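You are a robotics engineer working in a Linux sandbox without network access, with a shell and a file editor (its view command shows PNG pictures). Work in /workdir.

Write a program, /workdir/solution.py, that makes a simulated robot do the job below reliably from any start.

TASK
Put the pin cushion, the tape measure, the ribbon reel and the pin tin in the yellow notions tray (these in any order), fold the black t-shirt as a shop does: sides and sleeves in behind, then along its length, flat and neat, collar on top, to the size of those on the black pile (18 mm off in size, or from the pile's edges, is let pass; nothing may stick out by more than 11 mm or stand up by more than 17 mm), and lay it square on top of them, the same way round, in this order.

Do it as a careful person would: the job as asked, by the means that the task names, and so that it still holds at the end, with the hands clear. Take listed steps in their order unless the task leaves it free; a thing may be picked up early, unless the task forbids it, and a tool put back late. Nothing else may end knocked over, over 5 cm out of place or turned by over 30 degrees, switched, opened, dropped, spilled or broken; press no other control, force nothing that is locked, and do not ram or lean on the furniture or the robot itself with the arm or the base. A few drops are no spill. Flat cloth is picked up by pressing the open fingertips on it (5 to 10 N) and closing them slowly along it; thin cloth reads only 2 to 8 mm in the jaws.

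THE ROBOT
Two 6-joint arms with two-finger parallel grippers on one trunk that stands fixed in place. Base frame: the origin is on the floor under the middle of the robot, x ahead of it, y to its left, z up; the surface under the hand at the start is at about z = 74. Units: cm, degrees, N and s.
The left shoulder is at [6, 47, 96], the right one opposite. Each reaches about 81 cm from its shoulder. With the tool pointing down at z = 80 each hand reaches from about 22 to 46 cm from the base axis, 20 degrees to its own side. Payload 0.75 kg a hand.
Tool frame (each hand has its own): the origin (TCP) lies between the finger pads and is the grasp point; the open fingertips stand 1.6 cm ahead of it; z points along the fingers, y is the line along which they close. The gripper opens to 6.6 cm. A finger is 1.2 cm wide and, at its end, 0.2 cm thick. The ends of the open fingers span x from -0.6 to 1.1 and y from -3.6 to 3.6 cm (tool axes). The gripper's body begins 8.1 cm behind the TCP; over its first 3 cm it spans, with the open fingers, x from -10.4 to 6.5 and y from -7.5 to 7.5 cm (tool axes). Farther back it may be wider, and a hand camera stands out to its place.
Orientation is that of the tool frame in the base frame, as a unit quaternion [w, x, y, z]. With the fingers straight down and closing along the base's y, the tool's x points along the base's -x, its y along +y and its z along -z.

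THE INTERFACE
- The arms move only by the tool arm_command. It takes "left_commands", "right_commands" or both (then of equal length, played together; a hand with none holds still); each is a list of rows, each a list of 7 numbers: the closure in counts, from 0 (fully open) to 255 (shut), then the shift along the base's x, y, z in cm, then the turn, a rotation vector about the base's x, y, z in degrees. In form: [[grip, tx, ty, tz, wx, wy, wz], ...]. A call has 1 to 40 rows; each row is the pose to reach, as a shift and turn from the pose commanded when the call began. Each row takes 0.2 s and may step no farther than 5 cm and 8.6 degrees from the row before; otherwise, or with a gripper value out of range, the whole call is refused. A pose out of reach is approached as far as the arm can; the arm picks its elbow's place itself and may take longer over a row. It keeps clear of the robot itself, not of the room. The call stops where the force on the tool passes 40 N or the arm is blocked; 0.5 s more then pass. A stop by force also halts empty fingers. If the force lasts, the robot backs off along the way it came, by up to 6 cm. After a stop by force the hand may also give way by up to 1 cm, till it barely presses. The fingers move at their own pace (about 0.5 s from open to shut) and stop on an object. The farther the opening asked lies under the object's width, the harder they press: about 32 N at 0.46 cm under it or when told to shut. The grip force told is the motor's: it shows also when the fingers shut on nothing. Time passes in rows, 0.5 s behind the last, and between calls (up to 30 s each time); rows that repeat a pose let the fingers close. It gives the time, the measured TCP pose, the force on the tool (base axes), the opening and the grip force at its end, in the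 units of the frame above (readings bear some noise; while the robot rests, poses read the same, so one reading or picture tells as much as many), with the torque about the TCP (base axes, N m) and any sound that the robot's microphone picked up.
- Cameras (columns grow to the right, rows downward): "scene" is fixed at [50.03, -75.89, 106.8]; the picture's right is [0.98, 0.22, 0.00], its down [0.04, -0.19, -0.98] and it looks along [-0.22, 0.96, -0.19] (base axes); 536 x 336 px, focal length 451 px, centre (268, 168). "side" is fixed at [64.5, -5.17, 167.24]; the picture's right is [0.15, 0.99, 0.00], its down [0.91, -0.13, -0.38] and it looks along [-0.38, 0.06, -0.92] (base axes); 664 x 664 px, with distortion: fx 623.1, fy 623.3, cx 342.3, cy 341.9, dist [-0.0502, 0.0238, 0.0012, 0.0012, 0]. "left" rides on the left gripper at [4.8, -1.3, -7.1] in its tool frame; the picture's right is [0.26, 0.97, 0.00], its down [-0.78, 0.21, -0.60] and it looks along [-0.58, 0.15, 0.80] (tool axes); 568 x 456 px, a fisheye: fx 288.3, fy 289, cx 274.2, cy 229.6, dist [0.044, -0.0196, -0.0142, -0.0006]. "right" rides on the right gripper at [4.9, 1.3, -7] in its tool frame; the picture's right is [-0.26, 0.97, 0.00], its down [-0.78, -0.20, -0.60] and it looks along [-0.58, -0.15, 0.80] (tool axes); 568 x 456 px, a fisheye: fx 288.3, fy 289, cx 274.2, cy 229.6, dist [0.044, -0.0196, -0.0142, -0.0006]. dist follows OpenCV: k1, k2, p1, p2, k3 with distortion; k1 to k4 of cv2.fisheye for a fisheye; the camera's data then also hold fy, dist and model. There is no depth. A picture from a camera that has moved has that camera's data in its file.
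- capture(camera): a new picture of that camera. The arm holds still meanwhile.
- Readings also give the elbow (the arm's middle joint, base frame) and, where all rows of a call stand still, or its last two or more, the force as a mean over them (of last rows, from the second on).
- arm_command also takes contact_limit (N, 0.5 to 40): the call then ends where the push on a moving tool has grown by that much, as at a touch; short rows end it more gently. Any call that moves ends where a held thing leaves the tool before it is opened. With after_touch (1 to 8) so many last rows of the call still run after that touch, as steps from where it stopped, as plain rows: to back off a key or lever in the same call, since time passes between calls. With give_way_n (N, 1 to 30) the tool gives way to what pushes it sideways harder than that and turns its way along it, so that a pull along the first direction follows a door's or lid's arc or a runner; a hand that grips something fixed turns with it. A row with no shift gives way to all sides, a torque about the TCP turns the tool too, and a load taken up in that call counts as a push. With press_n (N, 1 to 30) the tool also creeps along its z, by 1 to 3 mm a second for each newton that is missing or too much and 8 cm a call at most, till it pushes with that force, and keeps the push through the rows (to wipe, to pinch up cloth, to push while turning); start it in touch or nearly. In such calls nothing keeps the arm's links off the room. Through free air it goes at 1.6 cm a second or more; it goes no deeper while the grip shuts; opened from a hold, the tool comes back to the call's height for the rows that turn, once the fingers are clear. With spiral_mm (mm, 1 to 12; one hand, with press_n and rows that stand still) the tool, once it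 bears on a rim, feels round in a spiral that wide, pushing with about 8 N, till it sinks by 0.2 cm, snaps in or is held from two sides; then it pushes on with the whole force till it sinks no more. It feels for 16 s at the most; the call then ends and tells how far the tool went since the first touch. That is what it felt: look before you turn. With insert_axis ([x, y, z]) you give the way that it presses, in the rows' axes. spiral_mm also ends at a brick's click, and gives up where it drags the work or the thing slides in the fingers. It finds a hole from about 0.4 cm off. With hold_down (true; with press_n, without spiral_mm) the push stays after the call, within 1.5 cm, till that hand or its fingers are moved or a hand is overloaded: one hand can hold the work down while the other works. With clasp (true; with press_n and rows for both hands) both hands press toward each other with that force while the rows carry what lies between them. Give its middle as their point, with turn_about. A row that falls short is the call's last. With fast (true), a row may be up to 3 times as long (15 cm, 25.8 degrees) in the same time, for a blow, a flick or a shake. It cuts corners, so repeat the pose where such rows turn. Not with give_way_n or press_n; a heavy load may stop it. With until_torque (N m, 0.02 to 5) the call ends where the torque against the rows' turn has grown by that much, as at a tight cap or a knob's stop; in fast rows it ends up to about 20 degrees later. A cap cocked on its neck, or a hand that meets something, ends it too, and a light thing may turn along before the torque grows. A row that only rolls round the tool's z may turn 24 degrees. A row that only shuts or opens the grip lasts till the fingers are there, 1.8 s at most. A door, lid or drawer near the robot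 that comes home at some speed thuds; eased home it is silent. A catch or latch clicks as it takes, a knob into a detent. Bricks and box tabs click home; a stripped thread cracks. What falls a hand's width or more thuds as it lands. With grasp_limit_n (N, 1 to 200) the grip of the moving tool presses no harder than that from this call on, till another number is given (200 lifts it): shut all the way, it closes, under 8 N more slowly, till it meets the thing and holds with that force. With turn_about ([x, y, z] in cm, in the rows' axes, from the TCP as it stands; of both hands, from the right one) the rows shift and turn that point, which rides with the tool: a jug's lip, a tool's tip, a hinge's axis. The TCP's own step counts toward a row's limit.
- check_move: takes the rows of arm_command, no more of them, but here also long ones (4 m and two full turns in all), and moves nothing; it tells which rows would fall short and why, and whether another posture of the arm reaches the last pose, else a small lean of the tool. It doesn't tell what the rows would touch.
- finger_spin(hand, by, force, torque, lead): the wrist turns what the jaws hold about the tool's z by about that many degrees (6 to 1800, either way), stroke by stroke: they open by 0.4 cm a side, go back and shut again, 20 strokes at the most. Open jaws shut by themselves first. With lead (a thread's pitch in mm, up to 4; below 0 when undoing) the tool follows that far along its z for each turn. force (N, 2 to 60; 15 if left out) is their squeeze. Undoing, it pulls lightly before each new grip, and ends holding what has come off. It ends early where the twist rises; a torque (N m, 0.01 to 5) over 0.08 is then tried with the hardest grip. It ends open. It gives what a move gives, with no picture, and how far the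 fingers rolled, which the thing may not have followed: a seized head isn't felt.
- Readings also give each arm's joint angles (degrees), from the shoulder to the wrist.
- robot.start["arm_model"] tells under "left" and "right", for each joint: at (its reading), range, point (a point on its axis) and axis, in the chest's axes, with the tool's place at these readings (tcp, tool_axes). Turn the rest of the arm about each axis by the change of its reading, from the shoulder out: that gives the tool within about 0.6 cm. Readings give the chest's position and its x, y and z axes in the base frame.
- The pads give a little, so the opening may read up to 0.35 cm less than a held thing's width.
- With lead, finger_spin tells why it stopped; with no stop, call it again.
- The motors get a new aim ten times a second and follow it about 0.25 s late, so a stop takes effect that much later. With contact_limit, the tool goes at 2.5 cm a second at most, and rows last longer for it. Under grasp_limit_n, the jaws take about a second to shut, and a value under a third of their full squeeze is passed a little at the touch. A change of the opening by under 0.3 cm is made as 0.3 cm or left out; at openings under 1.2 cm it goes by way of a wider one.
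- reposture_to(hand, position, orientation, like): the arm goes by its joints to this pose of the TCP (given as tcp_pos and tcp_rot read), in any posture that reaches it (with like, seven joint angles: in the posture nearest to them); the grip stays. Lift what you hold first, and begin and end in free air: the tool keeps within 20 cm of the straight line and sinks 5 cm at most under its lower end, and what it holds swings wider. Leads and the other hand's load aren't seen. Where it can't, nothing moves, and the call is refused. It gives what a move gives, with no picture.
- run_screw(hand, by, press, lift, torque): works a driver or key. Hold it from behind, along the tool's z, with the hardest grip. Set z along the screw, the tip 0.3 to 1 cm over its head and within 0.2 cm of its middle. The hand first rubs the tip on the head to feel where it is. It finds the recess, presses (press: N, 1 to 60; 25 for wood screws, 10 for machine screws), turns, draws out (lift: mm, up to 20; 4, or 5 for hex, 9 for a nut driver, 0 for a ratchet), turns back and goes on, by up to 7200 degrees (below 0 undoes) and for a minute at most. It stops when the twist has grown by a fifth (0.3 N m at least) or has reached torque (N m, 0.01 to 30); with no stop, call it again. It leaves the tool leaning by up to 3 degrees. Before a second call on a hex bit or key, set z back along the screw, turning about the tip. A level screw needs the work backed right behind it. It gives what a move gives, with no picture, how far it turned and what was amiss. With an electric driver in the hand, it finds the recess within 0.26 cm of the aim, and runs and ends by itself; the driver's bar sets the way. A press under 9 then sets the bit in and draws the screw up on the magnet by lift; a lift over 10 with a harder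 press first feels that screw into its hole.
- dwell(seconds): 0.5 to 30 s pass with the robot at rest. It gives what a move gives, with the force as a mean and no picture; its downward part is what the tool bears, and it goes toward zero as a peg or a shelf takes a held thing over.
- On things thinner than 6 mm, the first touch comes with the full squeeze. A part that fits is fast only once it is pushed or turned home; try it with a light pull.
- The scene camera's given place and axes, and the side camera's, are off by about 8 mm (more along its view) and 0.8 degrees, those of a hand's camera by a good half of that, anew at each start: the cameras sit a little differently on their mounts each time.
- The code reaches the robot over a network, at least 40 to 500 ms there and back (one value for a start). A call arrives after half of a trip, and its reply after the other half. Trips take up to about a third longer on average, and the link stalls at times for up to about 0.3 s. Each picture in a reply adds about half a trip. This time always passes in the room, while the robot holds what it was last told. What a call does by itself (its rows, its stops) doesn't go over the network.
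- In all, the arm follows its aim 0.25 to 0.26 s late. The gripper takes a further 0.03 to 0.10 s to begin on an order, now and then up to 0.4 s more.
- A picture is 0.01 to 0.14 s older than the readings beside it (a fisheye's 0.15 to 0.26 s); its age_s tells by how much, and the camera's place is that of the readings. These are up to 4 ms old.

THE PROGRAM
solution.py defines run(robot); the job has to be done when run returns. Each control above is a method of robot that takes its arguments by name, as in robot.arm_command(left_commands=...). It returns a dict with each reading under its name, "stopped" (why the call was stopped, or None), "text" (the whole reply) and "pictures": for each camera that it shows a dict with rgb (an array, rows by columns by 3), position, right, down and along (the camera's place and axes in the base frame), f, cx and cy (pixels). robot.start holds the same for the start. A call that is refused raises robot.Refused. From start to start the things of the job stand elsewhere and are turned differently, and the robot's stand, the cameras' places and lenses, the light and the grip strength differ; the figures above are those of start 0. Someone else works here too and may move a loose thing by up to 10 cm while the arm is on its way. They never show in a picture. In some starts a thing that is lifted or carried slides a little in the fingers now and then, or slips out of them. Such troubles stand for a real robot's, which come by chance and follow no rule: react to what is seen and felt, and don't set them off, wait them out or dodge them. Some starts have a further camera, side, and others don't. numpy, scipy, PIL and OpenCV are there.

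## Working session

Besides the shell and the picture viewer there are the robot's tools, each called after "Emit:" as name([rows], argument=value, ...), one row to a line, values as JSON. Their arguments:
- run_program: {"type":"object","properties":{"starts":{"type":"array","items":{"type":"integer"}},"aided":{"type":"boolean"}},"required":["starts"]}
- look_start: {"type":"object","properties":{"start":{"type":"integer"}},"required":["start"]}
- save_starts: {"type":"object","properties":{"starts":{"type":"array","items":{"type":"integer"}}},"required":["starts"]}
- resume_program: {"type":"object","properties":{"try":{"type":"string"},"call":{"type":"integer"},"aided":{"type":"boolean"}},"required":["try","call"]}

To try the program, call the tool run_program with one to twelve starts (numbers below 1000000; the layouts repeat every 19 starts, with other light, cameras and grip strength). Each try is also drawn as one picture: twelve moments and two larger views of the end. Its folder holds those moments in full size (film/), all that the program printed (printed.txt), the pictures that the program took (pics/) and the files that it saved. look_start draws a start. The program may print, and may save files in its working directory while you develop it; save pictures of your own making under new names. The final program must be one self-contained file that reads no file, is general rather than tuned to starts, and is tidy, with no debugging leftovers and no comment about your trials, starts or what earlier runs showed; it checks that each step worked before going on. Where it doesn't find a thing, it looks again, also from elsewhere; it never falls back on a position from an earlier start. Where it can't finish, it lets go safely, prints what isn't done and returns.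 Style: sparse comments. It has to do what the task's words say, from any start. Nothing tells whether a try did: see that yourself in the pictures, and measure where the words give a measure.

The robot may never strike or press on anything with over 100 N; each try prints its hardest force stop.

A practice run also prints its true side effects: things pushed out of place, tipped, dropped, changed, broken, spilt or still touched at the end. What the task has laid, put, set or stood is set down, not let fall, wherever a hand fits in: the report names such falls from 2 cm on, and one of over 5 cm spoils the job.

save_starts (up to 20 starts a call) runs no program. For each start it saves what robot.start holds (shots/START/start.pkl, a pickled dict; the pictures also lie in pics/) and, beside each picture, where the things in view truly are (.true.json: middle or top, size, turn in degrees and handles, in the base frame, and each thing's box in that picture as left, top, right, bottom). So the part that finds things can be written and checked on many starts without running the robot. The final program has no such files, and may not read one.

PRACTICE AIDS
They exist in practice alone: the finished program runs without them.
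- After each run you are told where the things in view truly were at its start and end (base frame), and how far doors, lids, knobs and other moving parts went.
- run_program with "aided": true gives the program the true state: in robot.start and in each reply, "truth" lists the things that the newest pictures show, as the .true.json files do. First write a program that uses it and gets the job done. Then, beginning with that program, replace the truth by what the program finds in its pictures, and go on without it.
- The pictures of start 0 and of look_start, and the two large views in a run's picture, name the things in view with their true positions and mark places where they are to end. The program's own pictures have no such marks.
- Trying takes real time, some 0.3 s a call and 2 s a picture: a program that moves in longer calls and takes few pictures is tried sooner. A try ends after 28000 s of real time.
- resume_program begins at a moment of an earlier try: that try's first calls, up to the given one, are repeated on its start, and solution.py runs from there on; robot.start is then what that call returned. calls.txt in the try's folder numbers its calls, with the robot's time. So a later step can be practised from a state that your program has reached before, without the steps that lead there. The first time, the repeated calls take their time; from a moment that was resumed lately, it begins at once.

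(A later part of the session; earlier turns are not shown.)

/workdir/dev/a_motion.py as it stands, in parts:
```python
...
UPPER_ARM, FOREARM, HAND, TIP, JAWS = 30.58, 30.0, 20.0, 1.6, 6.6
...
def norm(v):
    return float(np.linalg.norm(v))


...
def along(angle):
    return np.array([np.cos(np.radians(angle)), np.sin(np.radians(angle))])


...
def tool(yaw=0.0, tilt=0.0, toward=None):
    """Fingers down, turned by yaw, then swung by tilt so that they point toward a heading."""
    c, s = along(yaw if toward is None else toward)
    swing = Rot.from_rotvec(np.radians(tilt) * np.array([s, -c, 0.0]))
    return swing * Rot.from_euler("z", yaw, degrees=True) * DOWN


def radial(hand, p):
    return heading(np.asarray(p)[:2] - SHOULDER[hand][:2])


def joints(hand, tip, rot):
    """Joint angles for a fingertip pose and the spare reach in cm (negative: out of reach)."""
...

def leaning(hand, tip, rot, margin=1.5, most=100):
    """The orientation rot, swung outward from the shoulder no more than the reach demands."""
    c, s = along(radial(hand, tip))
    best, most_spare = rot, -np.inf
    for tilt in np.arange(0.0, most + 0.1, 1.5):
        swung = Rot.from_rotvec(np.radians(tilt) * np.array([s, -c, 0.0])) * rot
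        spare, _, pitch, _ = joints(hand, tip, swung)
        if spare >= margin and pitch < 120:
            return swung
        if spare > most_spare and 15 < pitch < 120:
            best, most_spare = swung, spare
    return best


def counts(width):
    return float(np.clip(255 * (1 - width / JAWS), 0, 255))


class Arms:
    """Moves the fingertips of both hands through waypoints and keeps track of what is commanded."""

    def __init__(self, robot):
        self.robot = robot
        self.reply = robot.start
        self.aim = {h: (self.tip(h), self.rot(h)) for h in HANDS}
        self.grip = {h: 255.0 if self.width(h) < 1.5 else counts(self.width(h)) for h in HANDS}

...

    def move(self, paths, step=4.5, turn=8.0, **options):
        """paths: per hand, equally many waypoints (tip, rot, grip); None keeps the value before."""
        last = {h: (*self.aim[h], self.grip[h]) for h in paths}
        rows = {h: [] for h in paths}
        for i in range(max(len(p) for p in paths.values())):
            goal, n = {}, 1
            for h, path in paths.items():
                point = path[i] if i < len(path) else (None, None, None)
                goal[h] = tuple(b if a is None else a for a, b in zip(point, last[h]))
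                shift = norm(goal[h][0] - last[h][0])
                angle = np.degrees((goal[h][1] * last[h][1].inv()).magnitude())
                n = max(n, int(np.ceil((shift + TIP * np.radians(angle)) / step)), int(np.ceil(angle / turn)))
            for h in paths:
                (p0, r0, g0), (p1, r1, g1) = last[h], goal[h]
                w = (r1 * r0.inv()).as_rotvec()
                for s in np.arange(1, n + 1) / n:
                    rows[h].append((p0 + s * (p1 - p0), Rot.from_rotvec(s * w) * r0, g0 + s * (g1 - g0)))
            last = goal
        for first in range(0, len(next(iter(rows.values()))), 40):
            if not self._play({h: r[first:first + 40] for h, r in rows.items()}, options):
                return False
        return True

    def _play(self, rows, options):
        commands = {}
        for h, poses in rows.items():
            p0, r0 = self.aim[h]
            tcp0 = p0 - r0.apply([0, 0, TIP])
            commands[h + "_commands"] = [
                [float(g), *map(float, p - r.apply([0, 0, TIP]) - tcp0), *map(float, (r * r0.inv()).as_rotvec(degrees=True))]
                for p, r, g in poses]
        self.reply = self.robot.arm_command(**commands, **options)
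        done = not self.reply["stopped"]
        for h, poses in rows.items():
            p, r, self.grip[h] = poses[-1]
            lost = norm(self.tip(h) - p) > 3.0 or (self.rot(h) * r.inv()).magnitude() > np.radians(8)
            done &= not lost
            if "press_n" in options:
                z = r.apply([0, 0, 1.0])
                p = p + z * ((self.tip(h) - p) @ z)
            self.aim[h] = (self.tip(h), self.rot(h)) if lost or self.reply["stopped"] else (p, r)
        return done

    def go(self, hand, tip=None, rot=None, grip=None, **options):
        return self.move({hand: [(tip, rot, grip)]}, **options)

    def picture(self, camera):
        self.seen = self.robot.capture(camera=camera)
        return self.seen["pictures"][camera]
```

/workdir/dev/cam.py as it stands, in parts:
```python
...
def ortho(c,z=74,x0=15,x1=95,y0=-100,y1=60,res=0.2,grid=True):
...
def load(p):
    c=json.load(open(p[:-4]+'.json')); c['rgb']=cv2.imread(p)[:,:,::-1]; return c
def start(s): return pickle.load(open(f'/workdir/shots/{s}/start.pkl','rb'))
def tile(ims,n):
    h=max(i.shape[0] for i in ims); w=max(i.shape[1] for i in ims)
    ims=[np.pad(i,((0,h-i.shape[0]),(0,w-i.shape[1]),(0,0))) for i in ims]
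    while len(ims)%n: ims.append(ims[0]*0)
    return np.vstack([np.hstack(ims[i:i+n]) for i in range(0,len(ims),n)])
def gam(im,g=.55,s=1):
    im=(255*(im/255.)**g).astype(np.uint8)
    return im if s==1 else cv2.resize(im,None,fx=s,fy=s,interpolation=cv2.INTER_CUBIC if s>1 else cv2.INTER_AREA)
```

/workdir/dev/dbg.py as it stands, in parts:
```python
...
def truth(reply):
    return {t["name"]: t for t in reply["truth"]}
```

```bash
cd /workdir/runs; grep -h -o "| [a-z]* hand out[^|]*\|| [^|]*short[^|]*\|| [^|]*clear[^|]*" 006_*/log.txt | sed 's/[0-9.]\+/N/g' | sort | uniq -c; for s in 6 13 16; do echo $s; grep -v "time_s\|pic" 006_start$s/log.txt | cut -c1-150 | head -22; done; cut -c1-260 006_start2/log.txt | grep "pic\|span"; cd ../dev; python3 -c "
from cam import *
ims=[]
for r in ['2']:
    fs=sorted(glob.glob('../runs/006_start'+r+'/pics/*.png'))[4:]
    for f in fs:
        im=cv2.imread(f); 
        if 'left' in f or 'right' in f: im=im[::-1,::-1]
        ims.append(gam(im,s=500/im.shape[1]))
cv2.imwrite('../tmp/m.png',tile(ims,4))
"
```

```text
      1 | right hand out of reach, approached as far as the arm can: row N (row N: joint N at its end (N is at the shoulder); short by N cm and N degrees) 
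      3 | right hand out of reach, approached as far as the arm can: row N (row N: the arm can't take that pose from this posture; short by N cm and N degrees) 
6
[   0] mode 0
[   2] #1 t=1.8 right 6 cmd [48.9, -12.6, 86.0] err [-0.25, -0.14, 0.89] rot 0.9 F [0.0, 0.1, 1.2] w 6.59   
[   2] #1 t=1.8 left 6 cmd [33.0, 30.0, 105.0] err [0.25, -0.07, -0.01] rot 0.6 F [2.2, -1.7, 0.8] w 6.59   
[   9] #2 t=3.3 right 4 cmd [48.9, -12.6, 75.0] err [-0.19, 0.08, 0.68] rot 0.9 F [0.1, 0.3, 1.2] w 6.59   
[  33] #4 t=4.6 right 3 cmd [48.9, -12.6, 73.2] err [0.1, 0.31, 1.51] rot 1.5 F [-3.6, -2.3, 12.6] w 6.59   
[  81] #5 t=6.6 right 1 cmd [48.9, -12.6, 73.2] err [0.5, -0.13, 1.36] rot 1.7 F [1.0, 0.0, 9.1] w 0.47   
[ 179] #6 t=10.0 right 16 cmd [40.0, -6.0, 140.0] err [1.56, -1.01, -8.64] rot 8.7 F [-2.0, -2.3, -3.6] w 0.47   NOTOK
[ 179] #6 t=10.0 left 16 cmd [28.12, 12.52, 97.0] err [1.17, 3.93, 2.1] rot 19.0 F [-0.1, -0.7, -0.1] w 6.59   NOTOK
[ 208] #9 t=12.3 left 10 cmd [40.78, -4.28, 86.7] err [-8.9, 14.91, 6.48] rot 9.7 F [-1.4, 2.1, 0.1] w 6.59   NOTOK
[ 231] #11 t=13.6 left 1 cmd [31.88, 10.63, 93.18] err [-0.04, -0.1, 0.08] rot 0.4 F [-0.6, 2.0, -0.9] w 0.0   
[ 231] span 42.46
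[ 245] #12 t=14.4 left 9 cmd [45.0, 11.23, 122.0] err [-12.36, -1.03, -27.11] rot 11.8 F [-0.3, -0.6, -2.0] w 0.0   NOTOK
[ 245] #12 t=14.4 right 9 cmd [45.0, -31.23, 122.0] err [-2.8, 21.76, 7.41] rot 16.2 F [1.4, 2.4, 2.9] w 0.47   NOTOK
[ 268] #15 t=15.5 left 29 cmd [31.0, 11.23, 75.5] err [1.95, -1.1, 19.71] rot 29.2 F [-0.1, 0.2, -1.8] w 0.0   NOTOK
[ 268] #15 t=15.5 right 29 cmd [31.0, -31.23, 75.5] err [13.35, 19.3, 52.78] rot 34.0 F [2.6, 2.0, 1.6] w 0.47   NOTOK
[ 331] #16 t=16.5 left 1 cmd [32.95, 10.12, 95.21] err [-0.0, -0.04, 0.05] rot 0.4 F [-0.2, 0.4, -2.4] w 5.09   
[ 331] #16 t=16.5 right 1 cmd [44.35, -11.93, 128.28] err [-0.08, 0.04, -0.03] rot 0.4 F [1.1, 0.7, -0.1] w 5.07   
[ 360] #17 t=17.9 left 14 cmd [25.0, 35.0, 110.0] err [6.19, -19.44, -6.38] rot 73.0 F [1.6, 0.1, -1.9] w 5.09   NOTOK
[ 360] #17 t=17.9 right 14 cmd [25.0, -50.0, 110.0] err [15.65, 30.16, 24.49] rot 67.5 F [2.4, 1.9, 2.8] w 5.07   NOTOK
13
[   0] mode 0
[   2] #1 t=1.9 right 6 cmd [54.8, -6.4, 86.0] err [0.05, -0.4, 0.76] rot 1.1 F [0.8, -0.1, 0.8] w 6.6   
[   2] #1 t=1.9 left 6 cmd [33.0, 30.0, 105.0] err [0.41, -0.09, -0.16] rot 0.3 F [2.1, -1.2, 1.3] w 6.6   
[  12] #2 t=3.4 right 4 cmd [54.8, -6.4, 75.0] err [-0.06, -0.11, 0.95] rot 1.0 F [0.6, 0.1, 2.4] w 6.6   
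[  48] #4 t=5.0 right 3 cmd [54.8, -6.4, 73.2] err [0.33, 0.21, 2.11] rot 1.7 F [-4.8, -4.1, 15.0] w 6.6   
[ 113] #5 t=7.1 right 1 cmd [54.8, -6.4, 73.2] err [1.0, -0.23, 2.12] rot 2.3 F [3.0, 0.1, 12.9] w 0.78   
[ 186] #6 t=10.8 right 16 cmd [40.0, -6.0, 140.0] err [2.9, 0.57, -9.43] rot 9.7 F [-0.1, -0.7, -2.7] w 0.78   NOTOK
[ 186] #6 t=10.8 left 16 cmd [28.12, 12.52, 97.0] err [1.25, 3.77, 2.17] rot 18.2 F [-1.1, 0.1, 0.7] w 6.6   NOTOK
[ 266] #9 t=14.4 left 11 cmd [51.78, -2.58, 100.2] err [-0.13, 0.24, -0.99] rot 1.2 F [-2.5, 2.3, 0.0] w 6.6   
[ 329] #11 t=16.5 left 1 cmd [51.78, -2.58, 100.2] err [-0.05, 0.15, -0.99] rot 1.3 F [-2.0, 1.7, 1.0] w 0.03   
[ 329] span 28.17
[ 392] #12 t=18.8 left 8 cmd [45.0, 4.08, 122.0] err [0.17, -0.22, -0.9] rot 0.8 F [-3.6, 3.4, -4.3] w 0.03   
[ 392] #12 t=18.8 right 8 cmd [45.0, -24.08, 122.0] err [-0.41, -0.48, 1.11] rot 1.4 F [-3.0, -0.4, -2.6] w 0.78   
[ 529] #15 t=25.5 left 25 cmd [31.0, 4.08, 75.5] err [-0.17, -0.07, -0.06] rot 0.7 F [2.4, 0.9, 2.0] w 0.03   
[ 529] #15 t=25.5 right 25 cmd [31.0, -24.08, 75.5] err [-0.6, -0.59, 2.1] rot 2.2 F [0.9, 1.2, 2.3] w 0.78   
[ 550] #16 t=27.1 left 1 cmd [31.0, 4.08, 75.5] err [-0.19, -0.05, -0.19] rot 0.7 F [3.1, 2.2, 0.6] w 5.02   
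[ 550] #16 t=27.1 right 1 cmd [31.0, -24.08, 75.5] err [-0.64, -0.7, 1.99] rot 2.0 F [0.9, -0.3, 1.4] w 5.08   
[ 578] #17 t=30.0 left 12 cmd [25.0, 35.0, 110.0] err [3.6, -24.83, -26.29] rot 64.8 F [2.4, -1.6, -1.9] w 5.33   NOTOK
[ 578] #17 t=30.0 right 12 cmd [25.0, -50.0, 110.0] err [2.49, 17.8, -22.0] rot 48.2 F [0.5, 0.0, -2.4] w 5.08   NOTOK
16
[   0] mode 0
[   2] #1 t=2.3 right 8 cmd [53.7, -13.2, 86.0] err [-0.36, -0.5, 0.13] rot 1.0 F [-1.9, 0.1, 0.8] w 6.6   
[   2] #1 t=2.3 left 8 cmd [33.0, 30.0, 105.0] err [0.15, -0.22, -0.09] rot 0.4 F [3.3, -1.6, 0.2] w 6.6   
[  14] #2 t=4.0 right 4 cmd [53.7, -13.2, 75.0] err [-0.27, -0.32, 0.57] rot 0.9 F [0.0, 0.1, 2.9] w 6.6   
[  71] #4 t=6.1 right 3 cmd [53.7, -13.2, 73.2] err [0.27, 0.04, 1.9] rot 1.9 F [-3.8, -2.1, 15.5] w 6.6   
[ 130] #5 t=8.4 right 1 cmd [53.7, -13.2, 73.2] err [0.83, -0.31, 1.95] rot 2.2 F [-0.3, -2.9, 13.1] w 0.48   
[ 223] #6 t=12.4 right 17 cmd [40.0, -6.0, 140.0] err [2.02, -0.8, -8.05] rot 8.2 F [-1.6, -2.5, -4.5] w 0.46   NOTOK
[ 223] #6 t=12.4 left 17 cmd [28.12, 12.52, 97.0] err [1.04, 3.7, 2.17] rot 17.9 F [-0.6, -1.0, 0.7] w 6.6   NOTOK
[ 290] #9 t=15.8 left 11 cmd [48.18, -7.58, 96.5] err [-15.66, 19.61, 1.43] rot 12.1 F [-0.9, 1.1, 0.6] w 6.6   NOTOK
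[ 330] #11 t=17.7 left 1 cmd [32.52, 12.03, 97.93] err [0.03, -0.02, 0.04] rot 0.3 F [-1.4, 1.6, 1.0] w 0.0   
[ 330] span 33.25
[ 347] #12 t=18.8 left 8 cmd [45.0, 6.62, 122.0] err [-12.45, 5.36, -24.0] rot 13.2 F [-2.3, 1.2, -0.4] w 0.0   NOTOK
[ 347] #12 t=18.8 right 8 cmd [45.0, -26.62, 122.0] err [-2.48, 17.38, 7.5] rot 18.1 F [1.6, 2.0, 2.5] w 0.46   NOTOK
[ 503] #15 t=27.2 left 29 cmd [31.0, 6.62, 75.5] err [0.32, -0.36, 0.71] rot 0.8 F [0.9, 0.5, 0.7] w 0.0   
[ 503] #15 t=27.2 right 29 cmd [31.0, -26.62, 75.5] err [-0.59, -0.76, 1.44] rot 1.3 F [1.5, 0.1, 1.3] w 0.46   
[ 523] #16 t=28.6 left 1 cmd [31.0, 6.62, 75.5] err [0.22, -0.33, 0.55] rot 0.8 F [-0.1, 0.4, 1.2] w 5.06   
[ 523] #16 t=28.6 right 1 cmd [31.0, -26.62, 75.5] err [-0.84, -0.69, 1.33] rot 1.5 F [0.2, 1.0, -0.3] w 5.06   
[ 542] #17 t=30.7 left 12 cmd [25.0, 35.0, 110.0] err [3.75, -21.85, -24.46] rot 60.6 F [1.6, -0.7, -1.3] w 5.06   NOTOK
[ 542] #17 t=30.7 right 12 cmd [25.0, -50.0, 110.0] err [2.35, 15.65, -22.78] rot 48.0 F [0.0, -0.2, -1.0] w 5.06   NOTOK
[  11] #3 pic left {'own_corners': [[46.5, -6.2, 74.2], [53.0, -11.3, 74.4], [52.7, -17.0, 74.1], [49.0, 0.6, 74.1]], 'neck': [64.0, -11.4, 74.9], 'lies_open': 0.18, 'top_z': 82.8}
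[ 173] #7 pic right {'own_corners': [[47.5, -1.2, 110.6], [34.8, -10.7, 92.8], [39.6, -3.3, 94.3], [41.8, -6.5, 139.0]], 'neck': [47.6, -3.6, 115.9], 'lies_open': 0.12, 'top_z': 140.7}
[ 177] #8 pic side {'own_corners': [[47.8, -1.8, 110.5], [35.9, -11.8, 92.8], [40.3, -4.2, 94.2], [41.8, -6.5, 139.0]], 'neck': [47.7, -4.3, 115.8], 'lies_open': 0.12, 'top_z': 140.7}
[ 207] #10 pic right {'own_corners': [[48.3, -2.3, 110.6], [35.5, -9.4, 92.7], [40.8, -4.2, 94.2], [41.8, -6.5, 139.0]], 'neck': [48.1, -4.7, 115.9], 'lies_open': 0.11, 'top_z': 140.7}
[ 230] span 43.77
[ 310] #13 pic side {'own_corners': [[42.8, -8.6, 99.8], [44.7, -30.9, 121.2], [48.5, -16.6, 86.4], [45.2, 11.2, 121.4]], 'neck': [47.4, 9.1, 97.5], 'lies_open': 0.19, 'top_z': 123.8}
[ 317] #14 pic scene {'own_corners': [[41.3, -8.4, 99.9], [44.7, -30.9, 121.2], [48.4, -16.7, 86.3], [45.2, 11.2, 121.4]], 'neck': [47.0, 8.9, 97.5], 'lies_open': 0.19, 'top_z': 123.8}
[ 501] #18 pic side {'own_corners': [[44.5, -10.4, 74.2], [29.2, -29.6, 74.7], [53.9, -16.8, 74.1], [32.8, 12.2, 74.6]], 'neck': [55.4, 7.7, 74.5], 'lies_open': 0.58, 'top_z': 78.1}
[ 503] #19 pic right {'own_corners': [[44.5, -10.4, 74.2], [29.2, -29.6, 74.7], [53.9, -16.8, 74.1], [32.8, 12.2, 74.6]], 'neck': [55.4, 7.7, 74.5], 'lies_open': 0.58, 'top_z': 78.1}
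```

View /workdir/tmp/m.png

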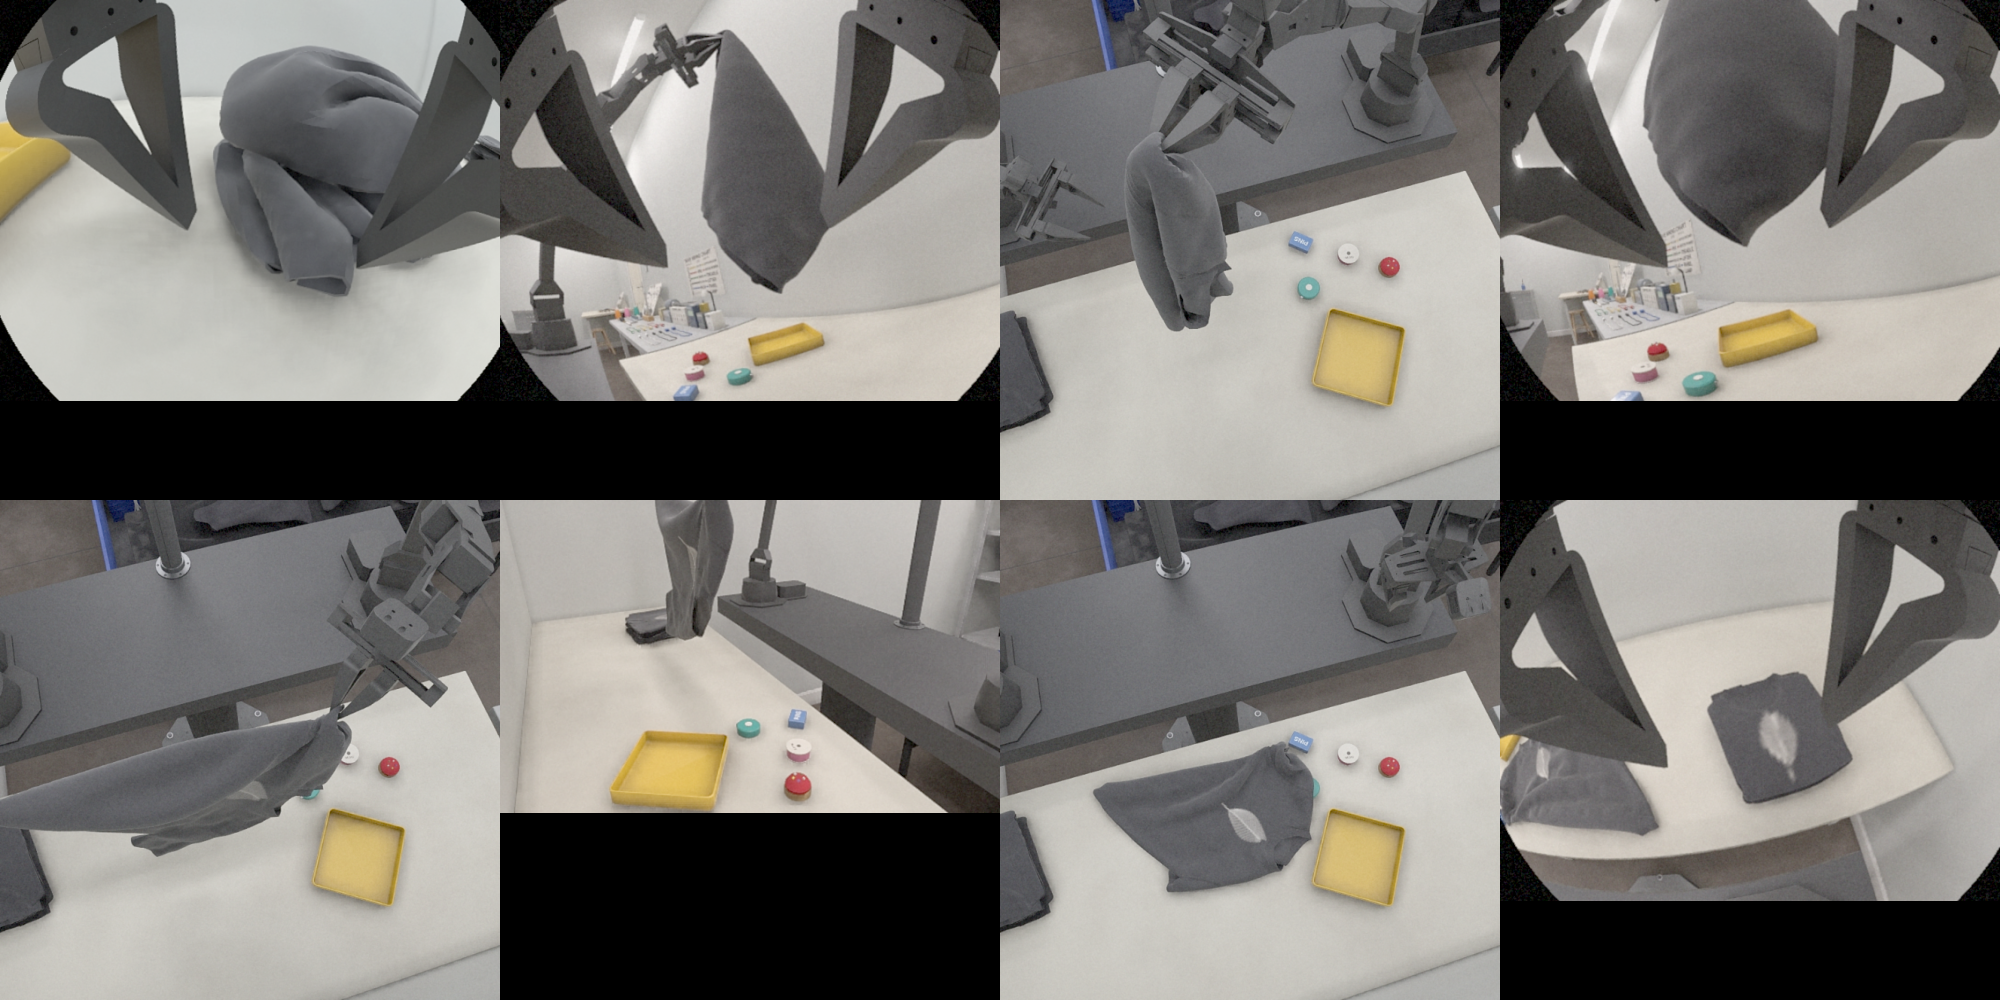

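```bash
cd /workdir/dev; python3 -c "
from cam import *
fs=sorted(glob.glob('../runs/006_start2/pics/*side.png'))
c=load(fs[-1])
im=gam(ortho(c,74.3,20,65,-40,25,0.06),.5)
for p in [[44.5, -10.4, 74.2], [29.2, -29.6, 74.7], [53.9, -16.8, 74.1], [32.8, 12.2, 74.6],[55.4, 7.7]]:
    cv2.circle(im,(int((25-p[1])/.06),int((65-p[0])/.06)),5,(0,255,0),2)
cv2.imwrite('../tmp/m.png',im)
"; grep -h "time_s" ../runs/006_start15/log.txt | sed 's/.*\.\.\.//' | cut -c1-420
```

```text
 .03, 0.0] | right_gripper_width: 0.45 | right_grip_force: 33.1 | right_joint angles: [50.7, 5.3, 0.0, 58.1, -4.9, 49.7, 7.4] | right_elbow: [11.48, -40.29, 125.3] | left joints allow a turn about the tool's z of: [240.0, -130.0] | right joints allow a turn about the tool's z of: [160.0, -180.0] | chest position: [-0.0, -0.01, 95.98] | chest axes: [[1.0, 0.0, 0.0], [0.0, 1.0, 0.0], [0.0, 0.0, 1.0]]
 126.21] | right hand out of reach, approached as far as the arm can: row 2 (row 2: the arm can't take that pose from this posture; short by 0.8 cm and 0.0 degrees) | left joints allow a turn about the tool's z of: [170.0, -180.0] | right joints allow a turn about the tool's z of: [330.0, -60.0] | chest position: [-0.0, -0.01, 95.98] | chest axes: [[1.0, 0.0, 0.0], [0.0, 1.0, 0.0], [0.0, 0.0, 1.0]]
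```

View /workdir/tmp/m.png

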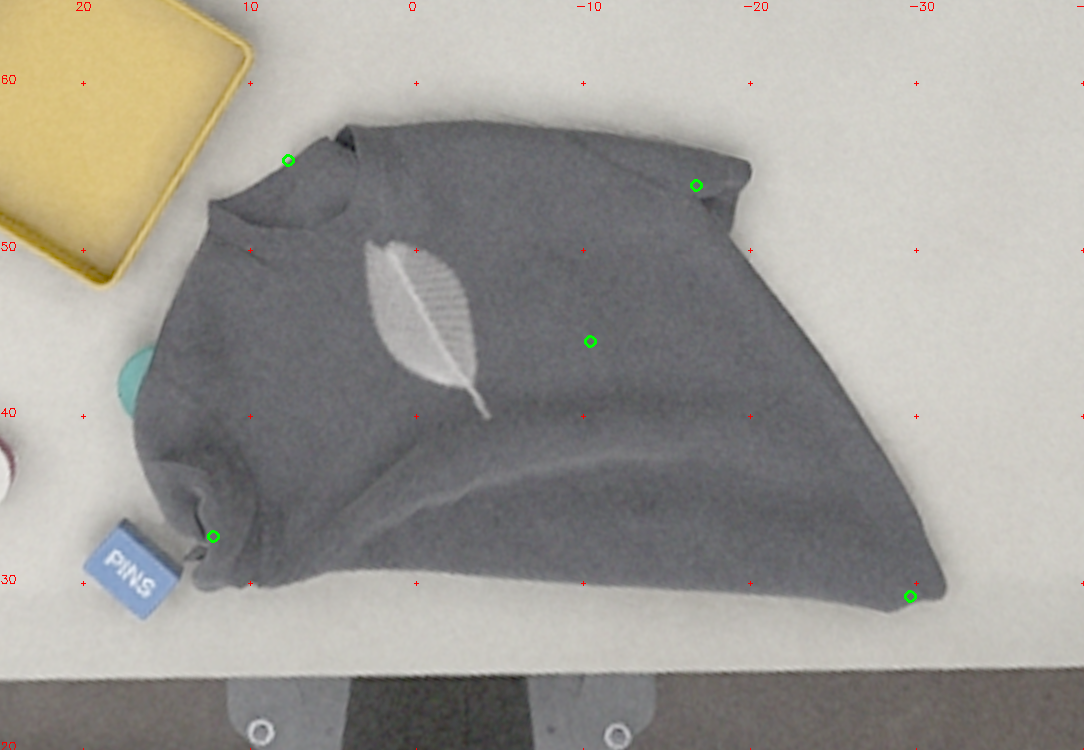

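```bash
cd /workdir
python3 - <<'EOF'
s=open('/workdir/dev/a_motion.py').read()
old=s[s.index('def leaning'):s.index('def counts')]
new='''def leaning(hand, tip, rot, margin=1.2):
    """The orientation rot, swung toward or away from the shoulder no more than the reach demands."""
    c, s = along(radial(hand, tip))
    best, least = rot, np.inf
    for tilt in sorted(np.arange(-60.0, 100.0, 1.5), key=abs):
        swung = Rot.from_rotvec(np.radians(tilt) * np.array([s, -c, 0.0])) * rot
        spare, twist, pitch, _ = joints(hand, tip, swung)
        lack = max(margin - spare, 0) + 0.3 * (max(18 - pitch, 0) + max(pitch - 120, 0) + max(abs(twist) - 100, 0))
        if lack == 0:
            return swung
        if lack < least:
            best, least = swung, lack
    return best


'''
s=s.replace(old,new)
old=s[s.index('    def move('):s.index('    def _play')]
new='''    def move(self, paths, step=4.5, turn=8.0, **options):
        """paths: per hand, a list of waypoints (tip, rot, grip); None keeps the value before."""
        hands = list(paths)
        rows = [{h: (*self.aim[h], self.grip[h]) for h in hands}]
        for i in range(max(len(p) for p in paths.values())):
            goal = {}
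            for h in hands:
                point = paths[h][i] if i < len(paths[h]) else (None, None, None)
                p, r, g = (b if a is None else a for a, b in zip(point, rows[-1][h]))
                goal[h] = (np.asarray(p, float), r if point[0] is None and point[1] is None else leaning(h, p, r), g)
            for row in between(rows[-1], goal, step, turn):
                if row is not goal:
                    row = {h: (p, leaning(h, p, r, 0.6), g) for h, (p, r, g) in row.items()}
                rows += between(rows[-1], row, 4.9, 8.5)
        for first in range(1, len(rows), 40):
            if not self._play({h: [row[h] for row in rows[first:first + 40]] for h in hands}, options):
                return False
        return True

'''
s=s.replace(old,new)
s=s.replace('''class Arms:''','''def between(start, goal, step, turn):
    """Evenly spaced rows from start (left out) to goal, within the given shift and turn."""
    n, turns = 1, {}
    for h, (p, r, _) in goal.items():
        turns[h] = (r * start[h][1].inv()).as_rotvec()
        shift = norm(p - start[h][0]) + TIP * norm(turns[h])
        n = max(n, int(np.ceil(shift / step)), int(np.ceil(np.degrees(norm(turns[h])) / turn)))
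    return [{h: (p + s * (goal[h][0] - p), Rot.from_rotvec(s * turns[h]) * r, g + s * (goal[h][2] - g))
             for h, (p, r, g) in start.items()} for s in np.arange(1, n) / n] + [goal]


class Arms:''')
open('/workdir/dev/a_motion.py','w').write(s)
EOF
cat > dev/exp2.py <<'EOF'


import pickle
def run(robot):
    a = Arms(robot)
    data = []
    T = truth(robot.start)
    def snap(c):
        p = a.picture(c)
        data.append((c, {k: v for k, v in a.reply.items() if k not in ("pictures",)}, {k: v for k, v in p.items() if k != "rgb"}, a.seen["truth"]))
    a.move({"right": [([28, -45, 110], tool(0), None)]})
    for p, yaw, tilt in [((40, 15, 100), 0, -10), ((42, 12, 92), -45, 0), ((35, 20, 90), -90, 0), ((30, 12, 88), -20, 10), ((40, 25, 88), -60, 15),
                         ((45, 15, 115), -40, 0), ((32, 5, 118), 0, 0), ((42, 10, 105), 40, -10), ((45, 10, 95), -130, -10), ((30, 15, 84), -10, 20), ((40, 15, 100), 0, -10)]:
        a.go("left", np.array(p, float), tool(yaw, tilt))
        snap("left")
    a.move({"left": [([28, 45, 110], tool(0), None)]})
    for p, yaw, tilt in [((35, 0, 100), 45, 0), ((30, -2, 90), 60, 10), ((35, -5, 118), 30, 0), ((30, 0, 88), 20, 10), ((40, -5, 95), 90, 10), ((30, 5, 95), 0, 0),
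                         ((28, -10, 100), 60, 10), ((35, 0, 100), 45, 0)]:
        a.go("right", np.array(p, float), tool(yaw, tilt))
        snap("right")
    a.move({"right": [([28, -45, 110], tool(0), None)]})
    snap("side")
    pickle.dump((robot.start["arm_model"], data), open("data.pkl", "wb"))
EOF
cat dev/a_motion.py dev/dbg.py dev/exp2.py > solution.py
```

```text
(no output)
```

Emit:
run_program(starts=[0,3,8,12], aided=true)

```text
start 0: the program ran to its end; ended at 67 s after 42 calls; force stops 0; side effects: none; picture: runs/007_start0/film.png
truly, at the start (base frame, cm): pin cushion middle [36.3, 24.5, 75.6], turned -104.0 degrees; yellow notions tray top [52.1, 22.6, 74.4], turned 93.0 degrees; tape measure middle [40.9, 1.6, 75.0], turned 3.0 degrees; ribbon reel middle [35.2, 12.5, 75.1], turned 147.0 degrees; pin tin middle [33.7, 4.4, 75.0], turned -103.0 degrees; black t-shirt middle [47.1, -18.7, 77.0], its own corners (two of the hem, then the upper outer ends) [[39.0, -18.8, 74.2], [46.7, -21.8, 74.4], [48.2, -27.3, 74.1], [39.4, -11.6, 74.1]], the middle of its top edge [57.3, -18.5, 74.9], 18% lying open; notions tray middle [52.1, 22.6, 75.5], turned -87.0 degrees
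truly, at the end (base frame, cm): pin cushion middle [36.3, 24.5, 75.6], turned -104.0 degrees; yellow notions tray top [52.1, 22.6, 74.4], turned 93.0 degrees; tape measure middle [40.9, 1.6, 75.0], turned 3.0 degrees; ribbon reel middle [35.2, 12.5, 75.1], turned 147.0 degrees; pin tin middle [33.7, 4.4, 75.0], turned -103.0 degrees; black t-shirt middle [47.1, -18.7, 77.0], its own corners (two of the hem, then the upper outer ends) [[39.0, -18.8, 74.2], [46.7, -21.8, 74.4], [48.2, -27.3, 74.1], [39.4, -11.6, 74.1]], the middle of its top edge [57.3, -18.5, 74.9], 18% lying open; folded black t-shirt middle [44.8, -60.3, 79.2], turned -105.0 degrees; folded black t-shirt middle [44.8, -61.7, 77.1], turned -104.0 degrees; folded black t-shirt middle [45.5, -61.0, 75.0], turned -107.0 degrees

start 3: the program ran to its end; ended at 64 s after 42 calls; force stops 0; side effects: none; picture: runs/007_start3/film.png
truly, at the start (base frame, cm): pin cushion middle [46.9, 21.3, 75.6], turned -169.0 degrees; yellow notions tray top [61.5, 12.9, 74.4], turned 94.0 degrees; tape measure middle [45.1, 9.0, 75.0], turned -31.0 degrees; ribbon reel middle [34.3, 23.9, 75.1], turned 32.0 degrees; pin tin middle [31.6, 6.3, 75.0], turned -83.0 degrees; black t-shirt middle [50.2, -26.9, 77.0], its own corners (two of the hem, then the upper outer ends) [[42.4, -24.8, 74.2], [49.0, -29.8, 74.4], [48.9, -35.5, 74.1], [44.7, -18.0, 74.1]], the middle of its top edge [60.0, -29.4, 74.9], 18% lying open; notions tray middle [61.5, 12.9, 75.5], turned -86.0 degrees
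truly, at the end (base frame, cm): pin cushion middle [46.9, 21.3, 75.6], turned -169.0 degrees; yellow notions tray top [61.5, 12.9, 74.4], turned 94.0 degrees; tape measure middle [45.1, 9.0, 75.0], turned -31.0 degrees; ribbon reel middle [34.3, 23.9, 75.1], turned 32.0 degrees; pin tin middle [31.6, 6.3, 75.0], turned -83.0 degrees; black t-shirt middle [50.2, -26.9, 77.0], its own corners (two of the hem, then the upper outer ends) [[42.4, -24.8, 74.2], [49.0, -29.8, 74.4], [48.9, -35.5, 74.1], [44.7, -18.0, 74.1]], the middle of its top edge [60.0, -29.4, 74.9], 18% lying open; folded black t-shirt middle [40.1, -68.3, 79.2], turned -97.0 degrees; folded black t-shirt middle [40.3, -69.4, 77.1], turned -95.0 degrees

start 8: the program ran to its end; ended at 51 s after 42 calls; force stops 0; side effects: none; picture: runs/007_start8/film.png
truly, at the start (base frame, cm): pin cushion middle [44.6, 26.8, 75.6], turned -107.0 degrees; yellow notions tray top [62.7, 12.9, 74.4], turned 95.0 degrees; tape measure middle [45.6, 9.7, 75.0], turned -17.0 degrees; ribbon reel middle [42.0, 18.3, 75.1], turned 62.0 degrees; pin tin middle [42.6, 0.4, 75.0], turned -133.0 degrees; black t-shirt middle [57.2, -29.6, 77.0], its own corners (two of the hem, then the upper outer ends) [[49.5, -27.4, 74.2], [56.0, -32.5, 74.4], [55.8, -38.2, 74.1], [52.0, -20.5, 74.1]], the middle of its top edge [67.1, -32.4, 74.9], 18% lying open; notions tray middle [62.7, 12.9, 75.5], turned -85.0 degrees
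truly, at the end (base frame, cm): pin cushion middle [44.6, 26.8, 75.6], turned -107.0 degrees; yellow notions tray top [62.7, 12.9, 74.4], turned 95.0 degrees; tape measure middle [45.6, 9.7, 75.0], turned -17.0 degrees; ribbon reel middle [42.0, 18.3, 75.1], turned 62.0 degrees; pin tin middle [42.6, 0.4, 75.0], turned -133.0 degrees; black t-shirt middle [57.2, -29.6, 77.0], its own corners (two of the hem, then the upper outer ends) [[49.5, -27.4, 74.2], [56.0, -32.5, 74.4], [55.8, -38.2, 74.1], [52.0, -20.5, 74.1]], the middle of its top edge [67.1, -32.4, 74.9], 18% lying open

start 12: the program ran to its end; ended at 56 s after 42 calls; force stops 0; side effects: none; picture: runs/007_start12/film.png
truly, at the start (base frame, cm): pin cushion middle [39.6, 26.7, 75.6], turned -80.0 degrees; yellow notions tray top [58.1, 24.5, 74.4], turned 63.0 degrees; tape measure middle [30.6, 8.0, 75.0], turned -65.0 degrees; ribbon reel middle [33.3, 19.4, 75.1], turned -96.0 degrees; pin tin middle [41.5, 5.8, 75.0], turned -82.0 degrees; black t-shirt middle [51.2, -27.8, 77.0], its own corners (two of the hem, then the upper outer ends) [[43.7, -25.1, 74.2], [49.9, -30.5, 74.4], [49.3, -36.2, 74.1], [46.5, -18.4, 74.1]], the middle of its top edge [60.9, -31.1, 74.9], 18% lying open; notions tray middle [58.1, 24.5, 75.5], turned -117.0 degrees
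truly, at the end (base frame, cm): pin cushion middle [39.6, 26.7, 75.6], turned -80.0 degrees; yellow notions tray top [58.1, 24.5, 74.4], turned 63.0 degrees; tape measure middle [30.6, 8.0, 75.0], turned -65.0 degrees; ribbon reel middle [33.3, 19.4, 75.1], turned -96.0 degrees; pin tin middle [41.5, 5.8, 75.0], turned -82.0 degrees; black t-shirt middle [51.2, -27.8, 77.0], its own corners (two of the hem, then the upper outer ends) [[43.7, -25.1, 74.2], [49.9, -30.5, 74.4], [49.3, -36.2, 74.1], [46.5, -18.4, 74.1]], the middle of its top edge [60.9, -31.1, 74.9], 18% lying open; folded black t-shirt middle [46.2, -64.0, 79.2], turned -58.0 degrees; folded black t-shirt middle [46.7, -64.5, 77.1], turned -57.0 degrees
```

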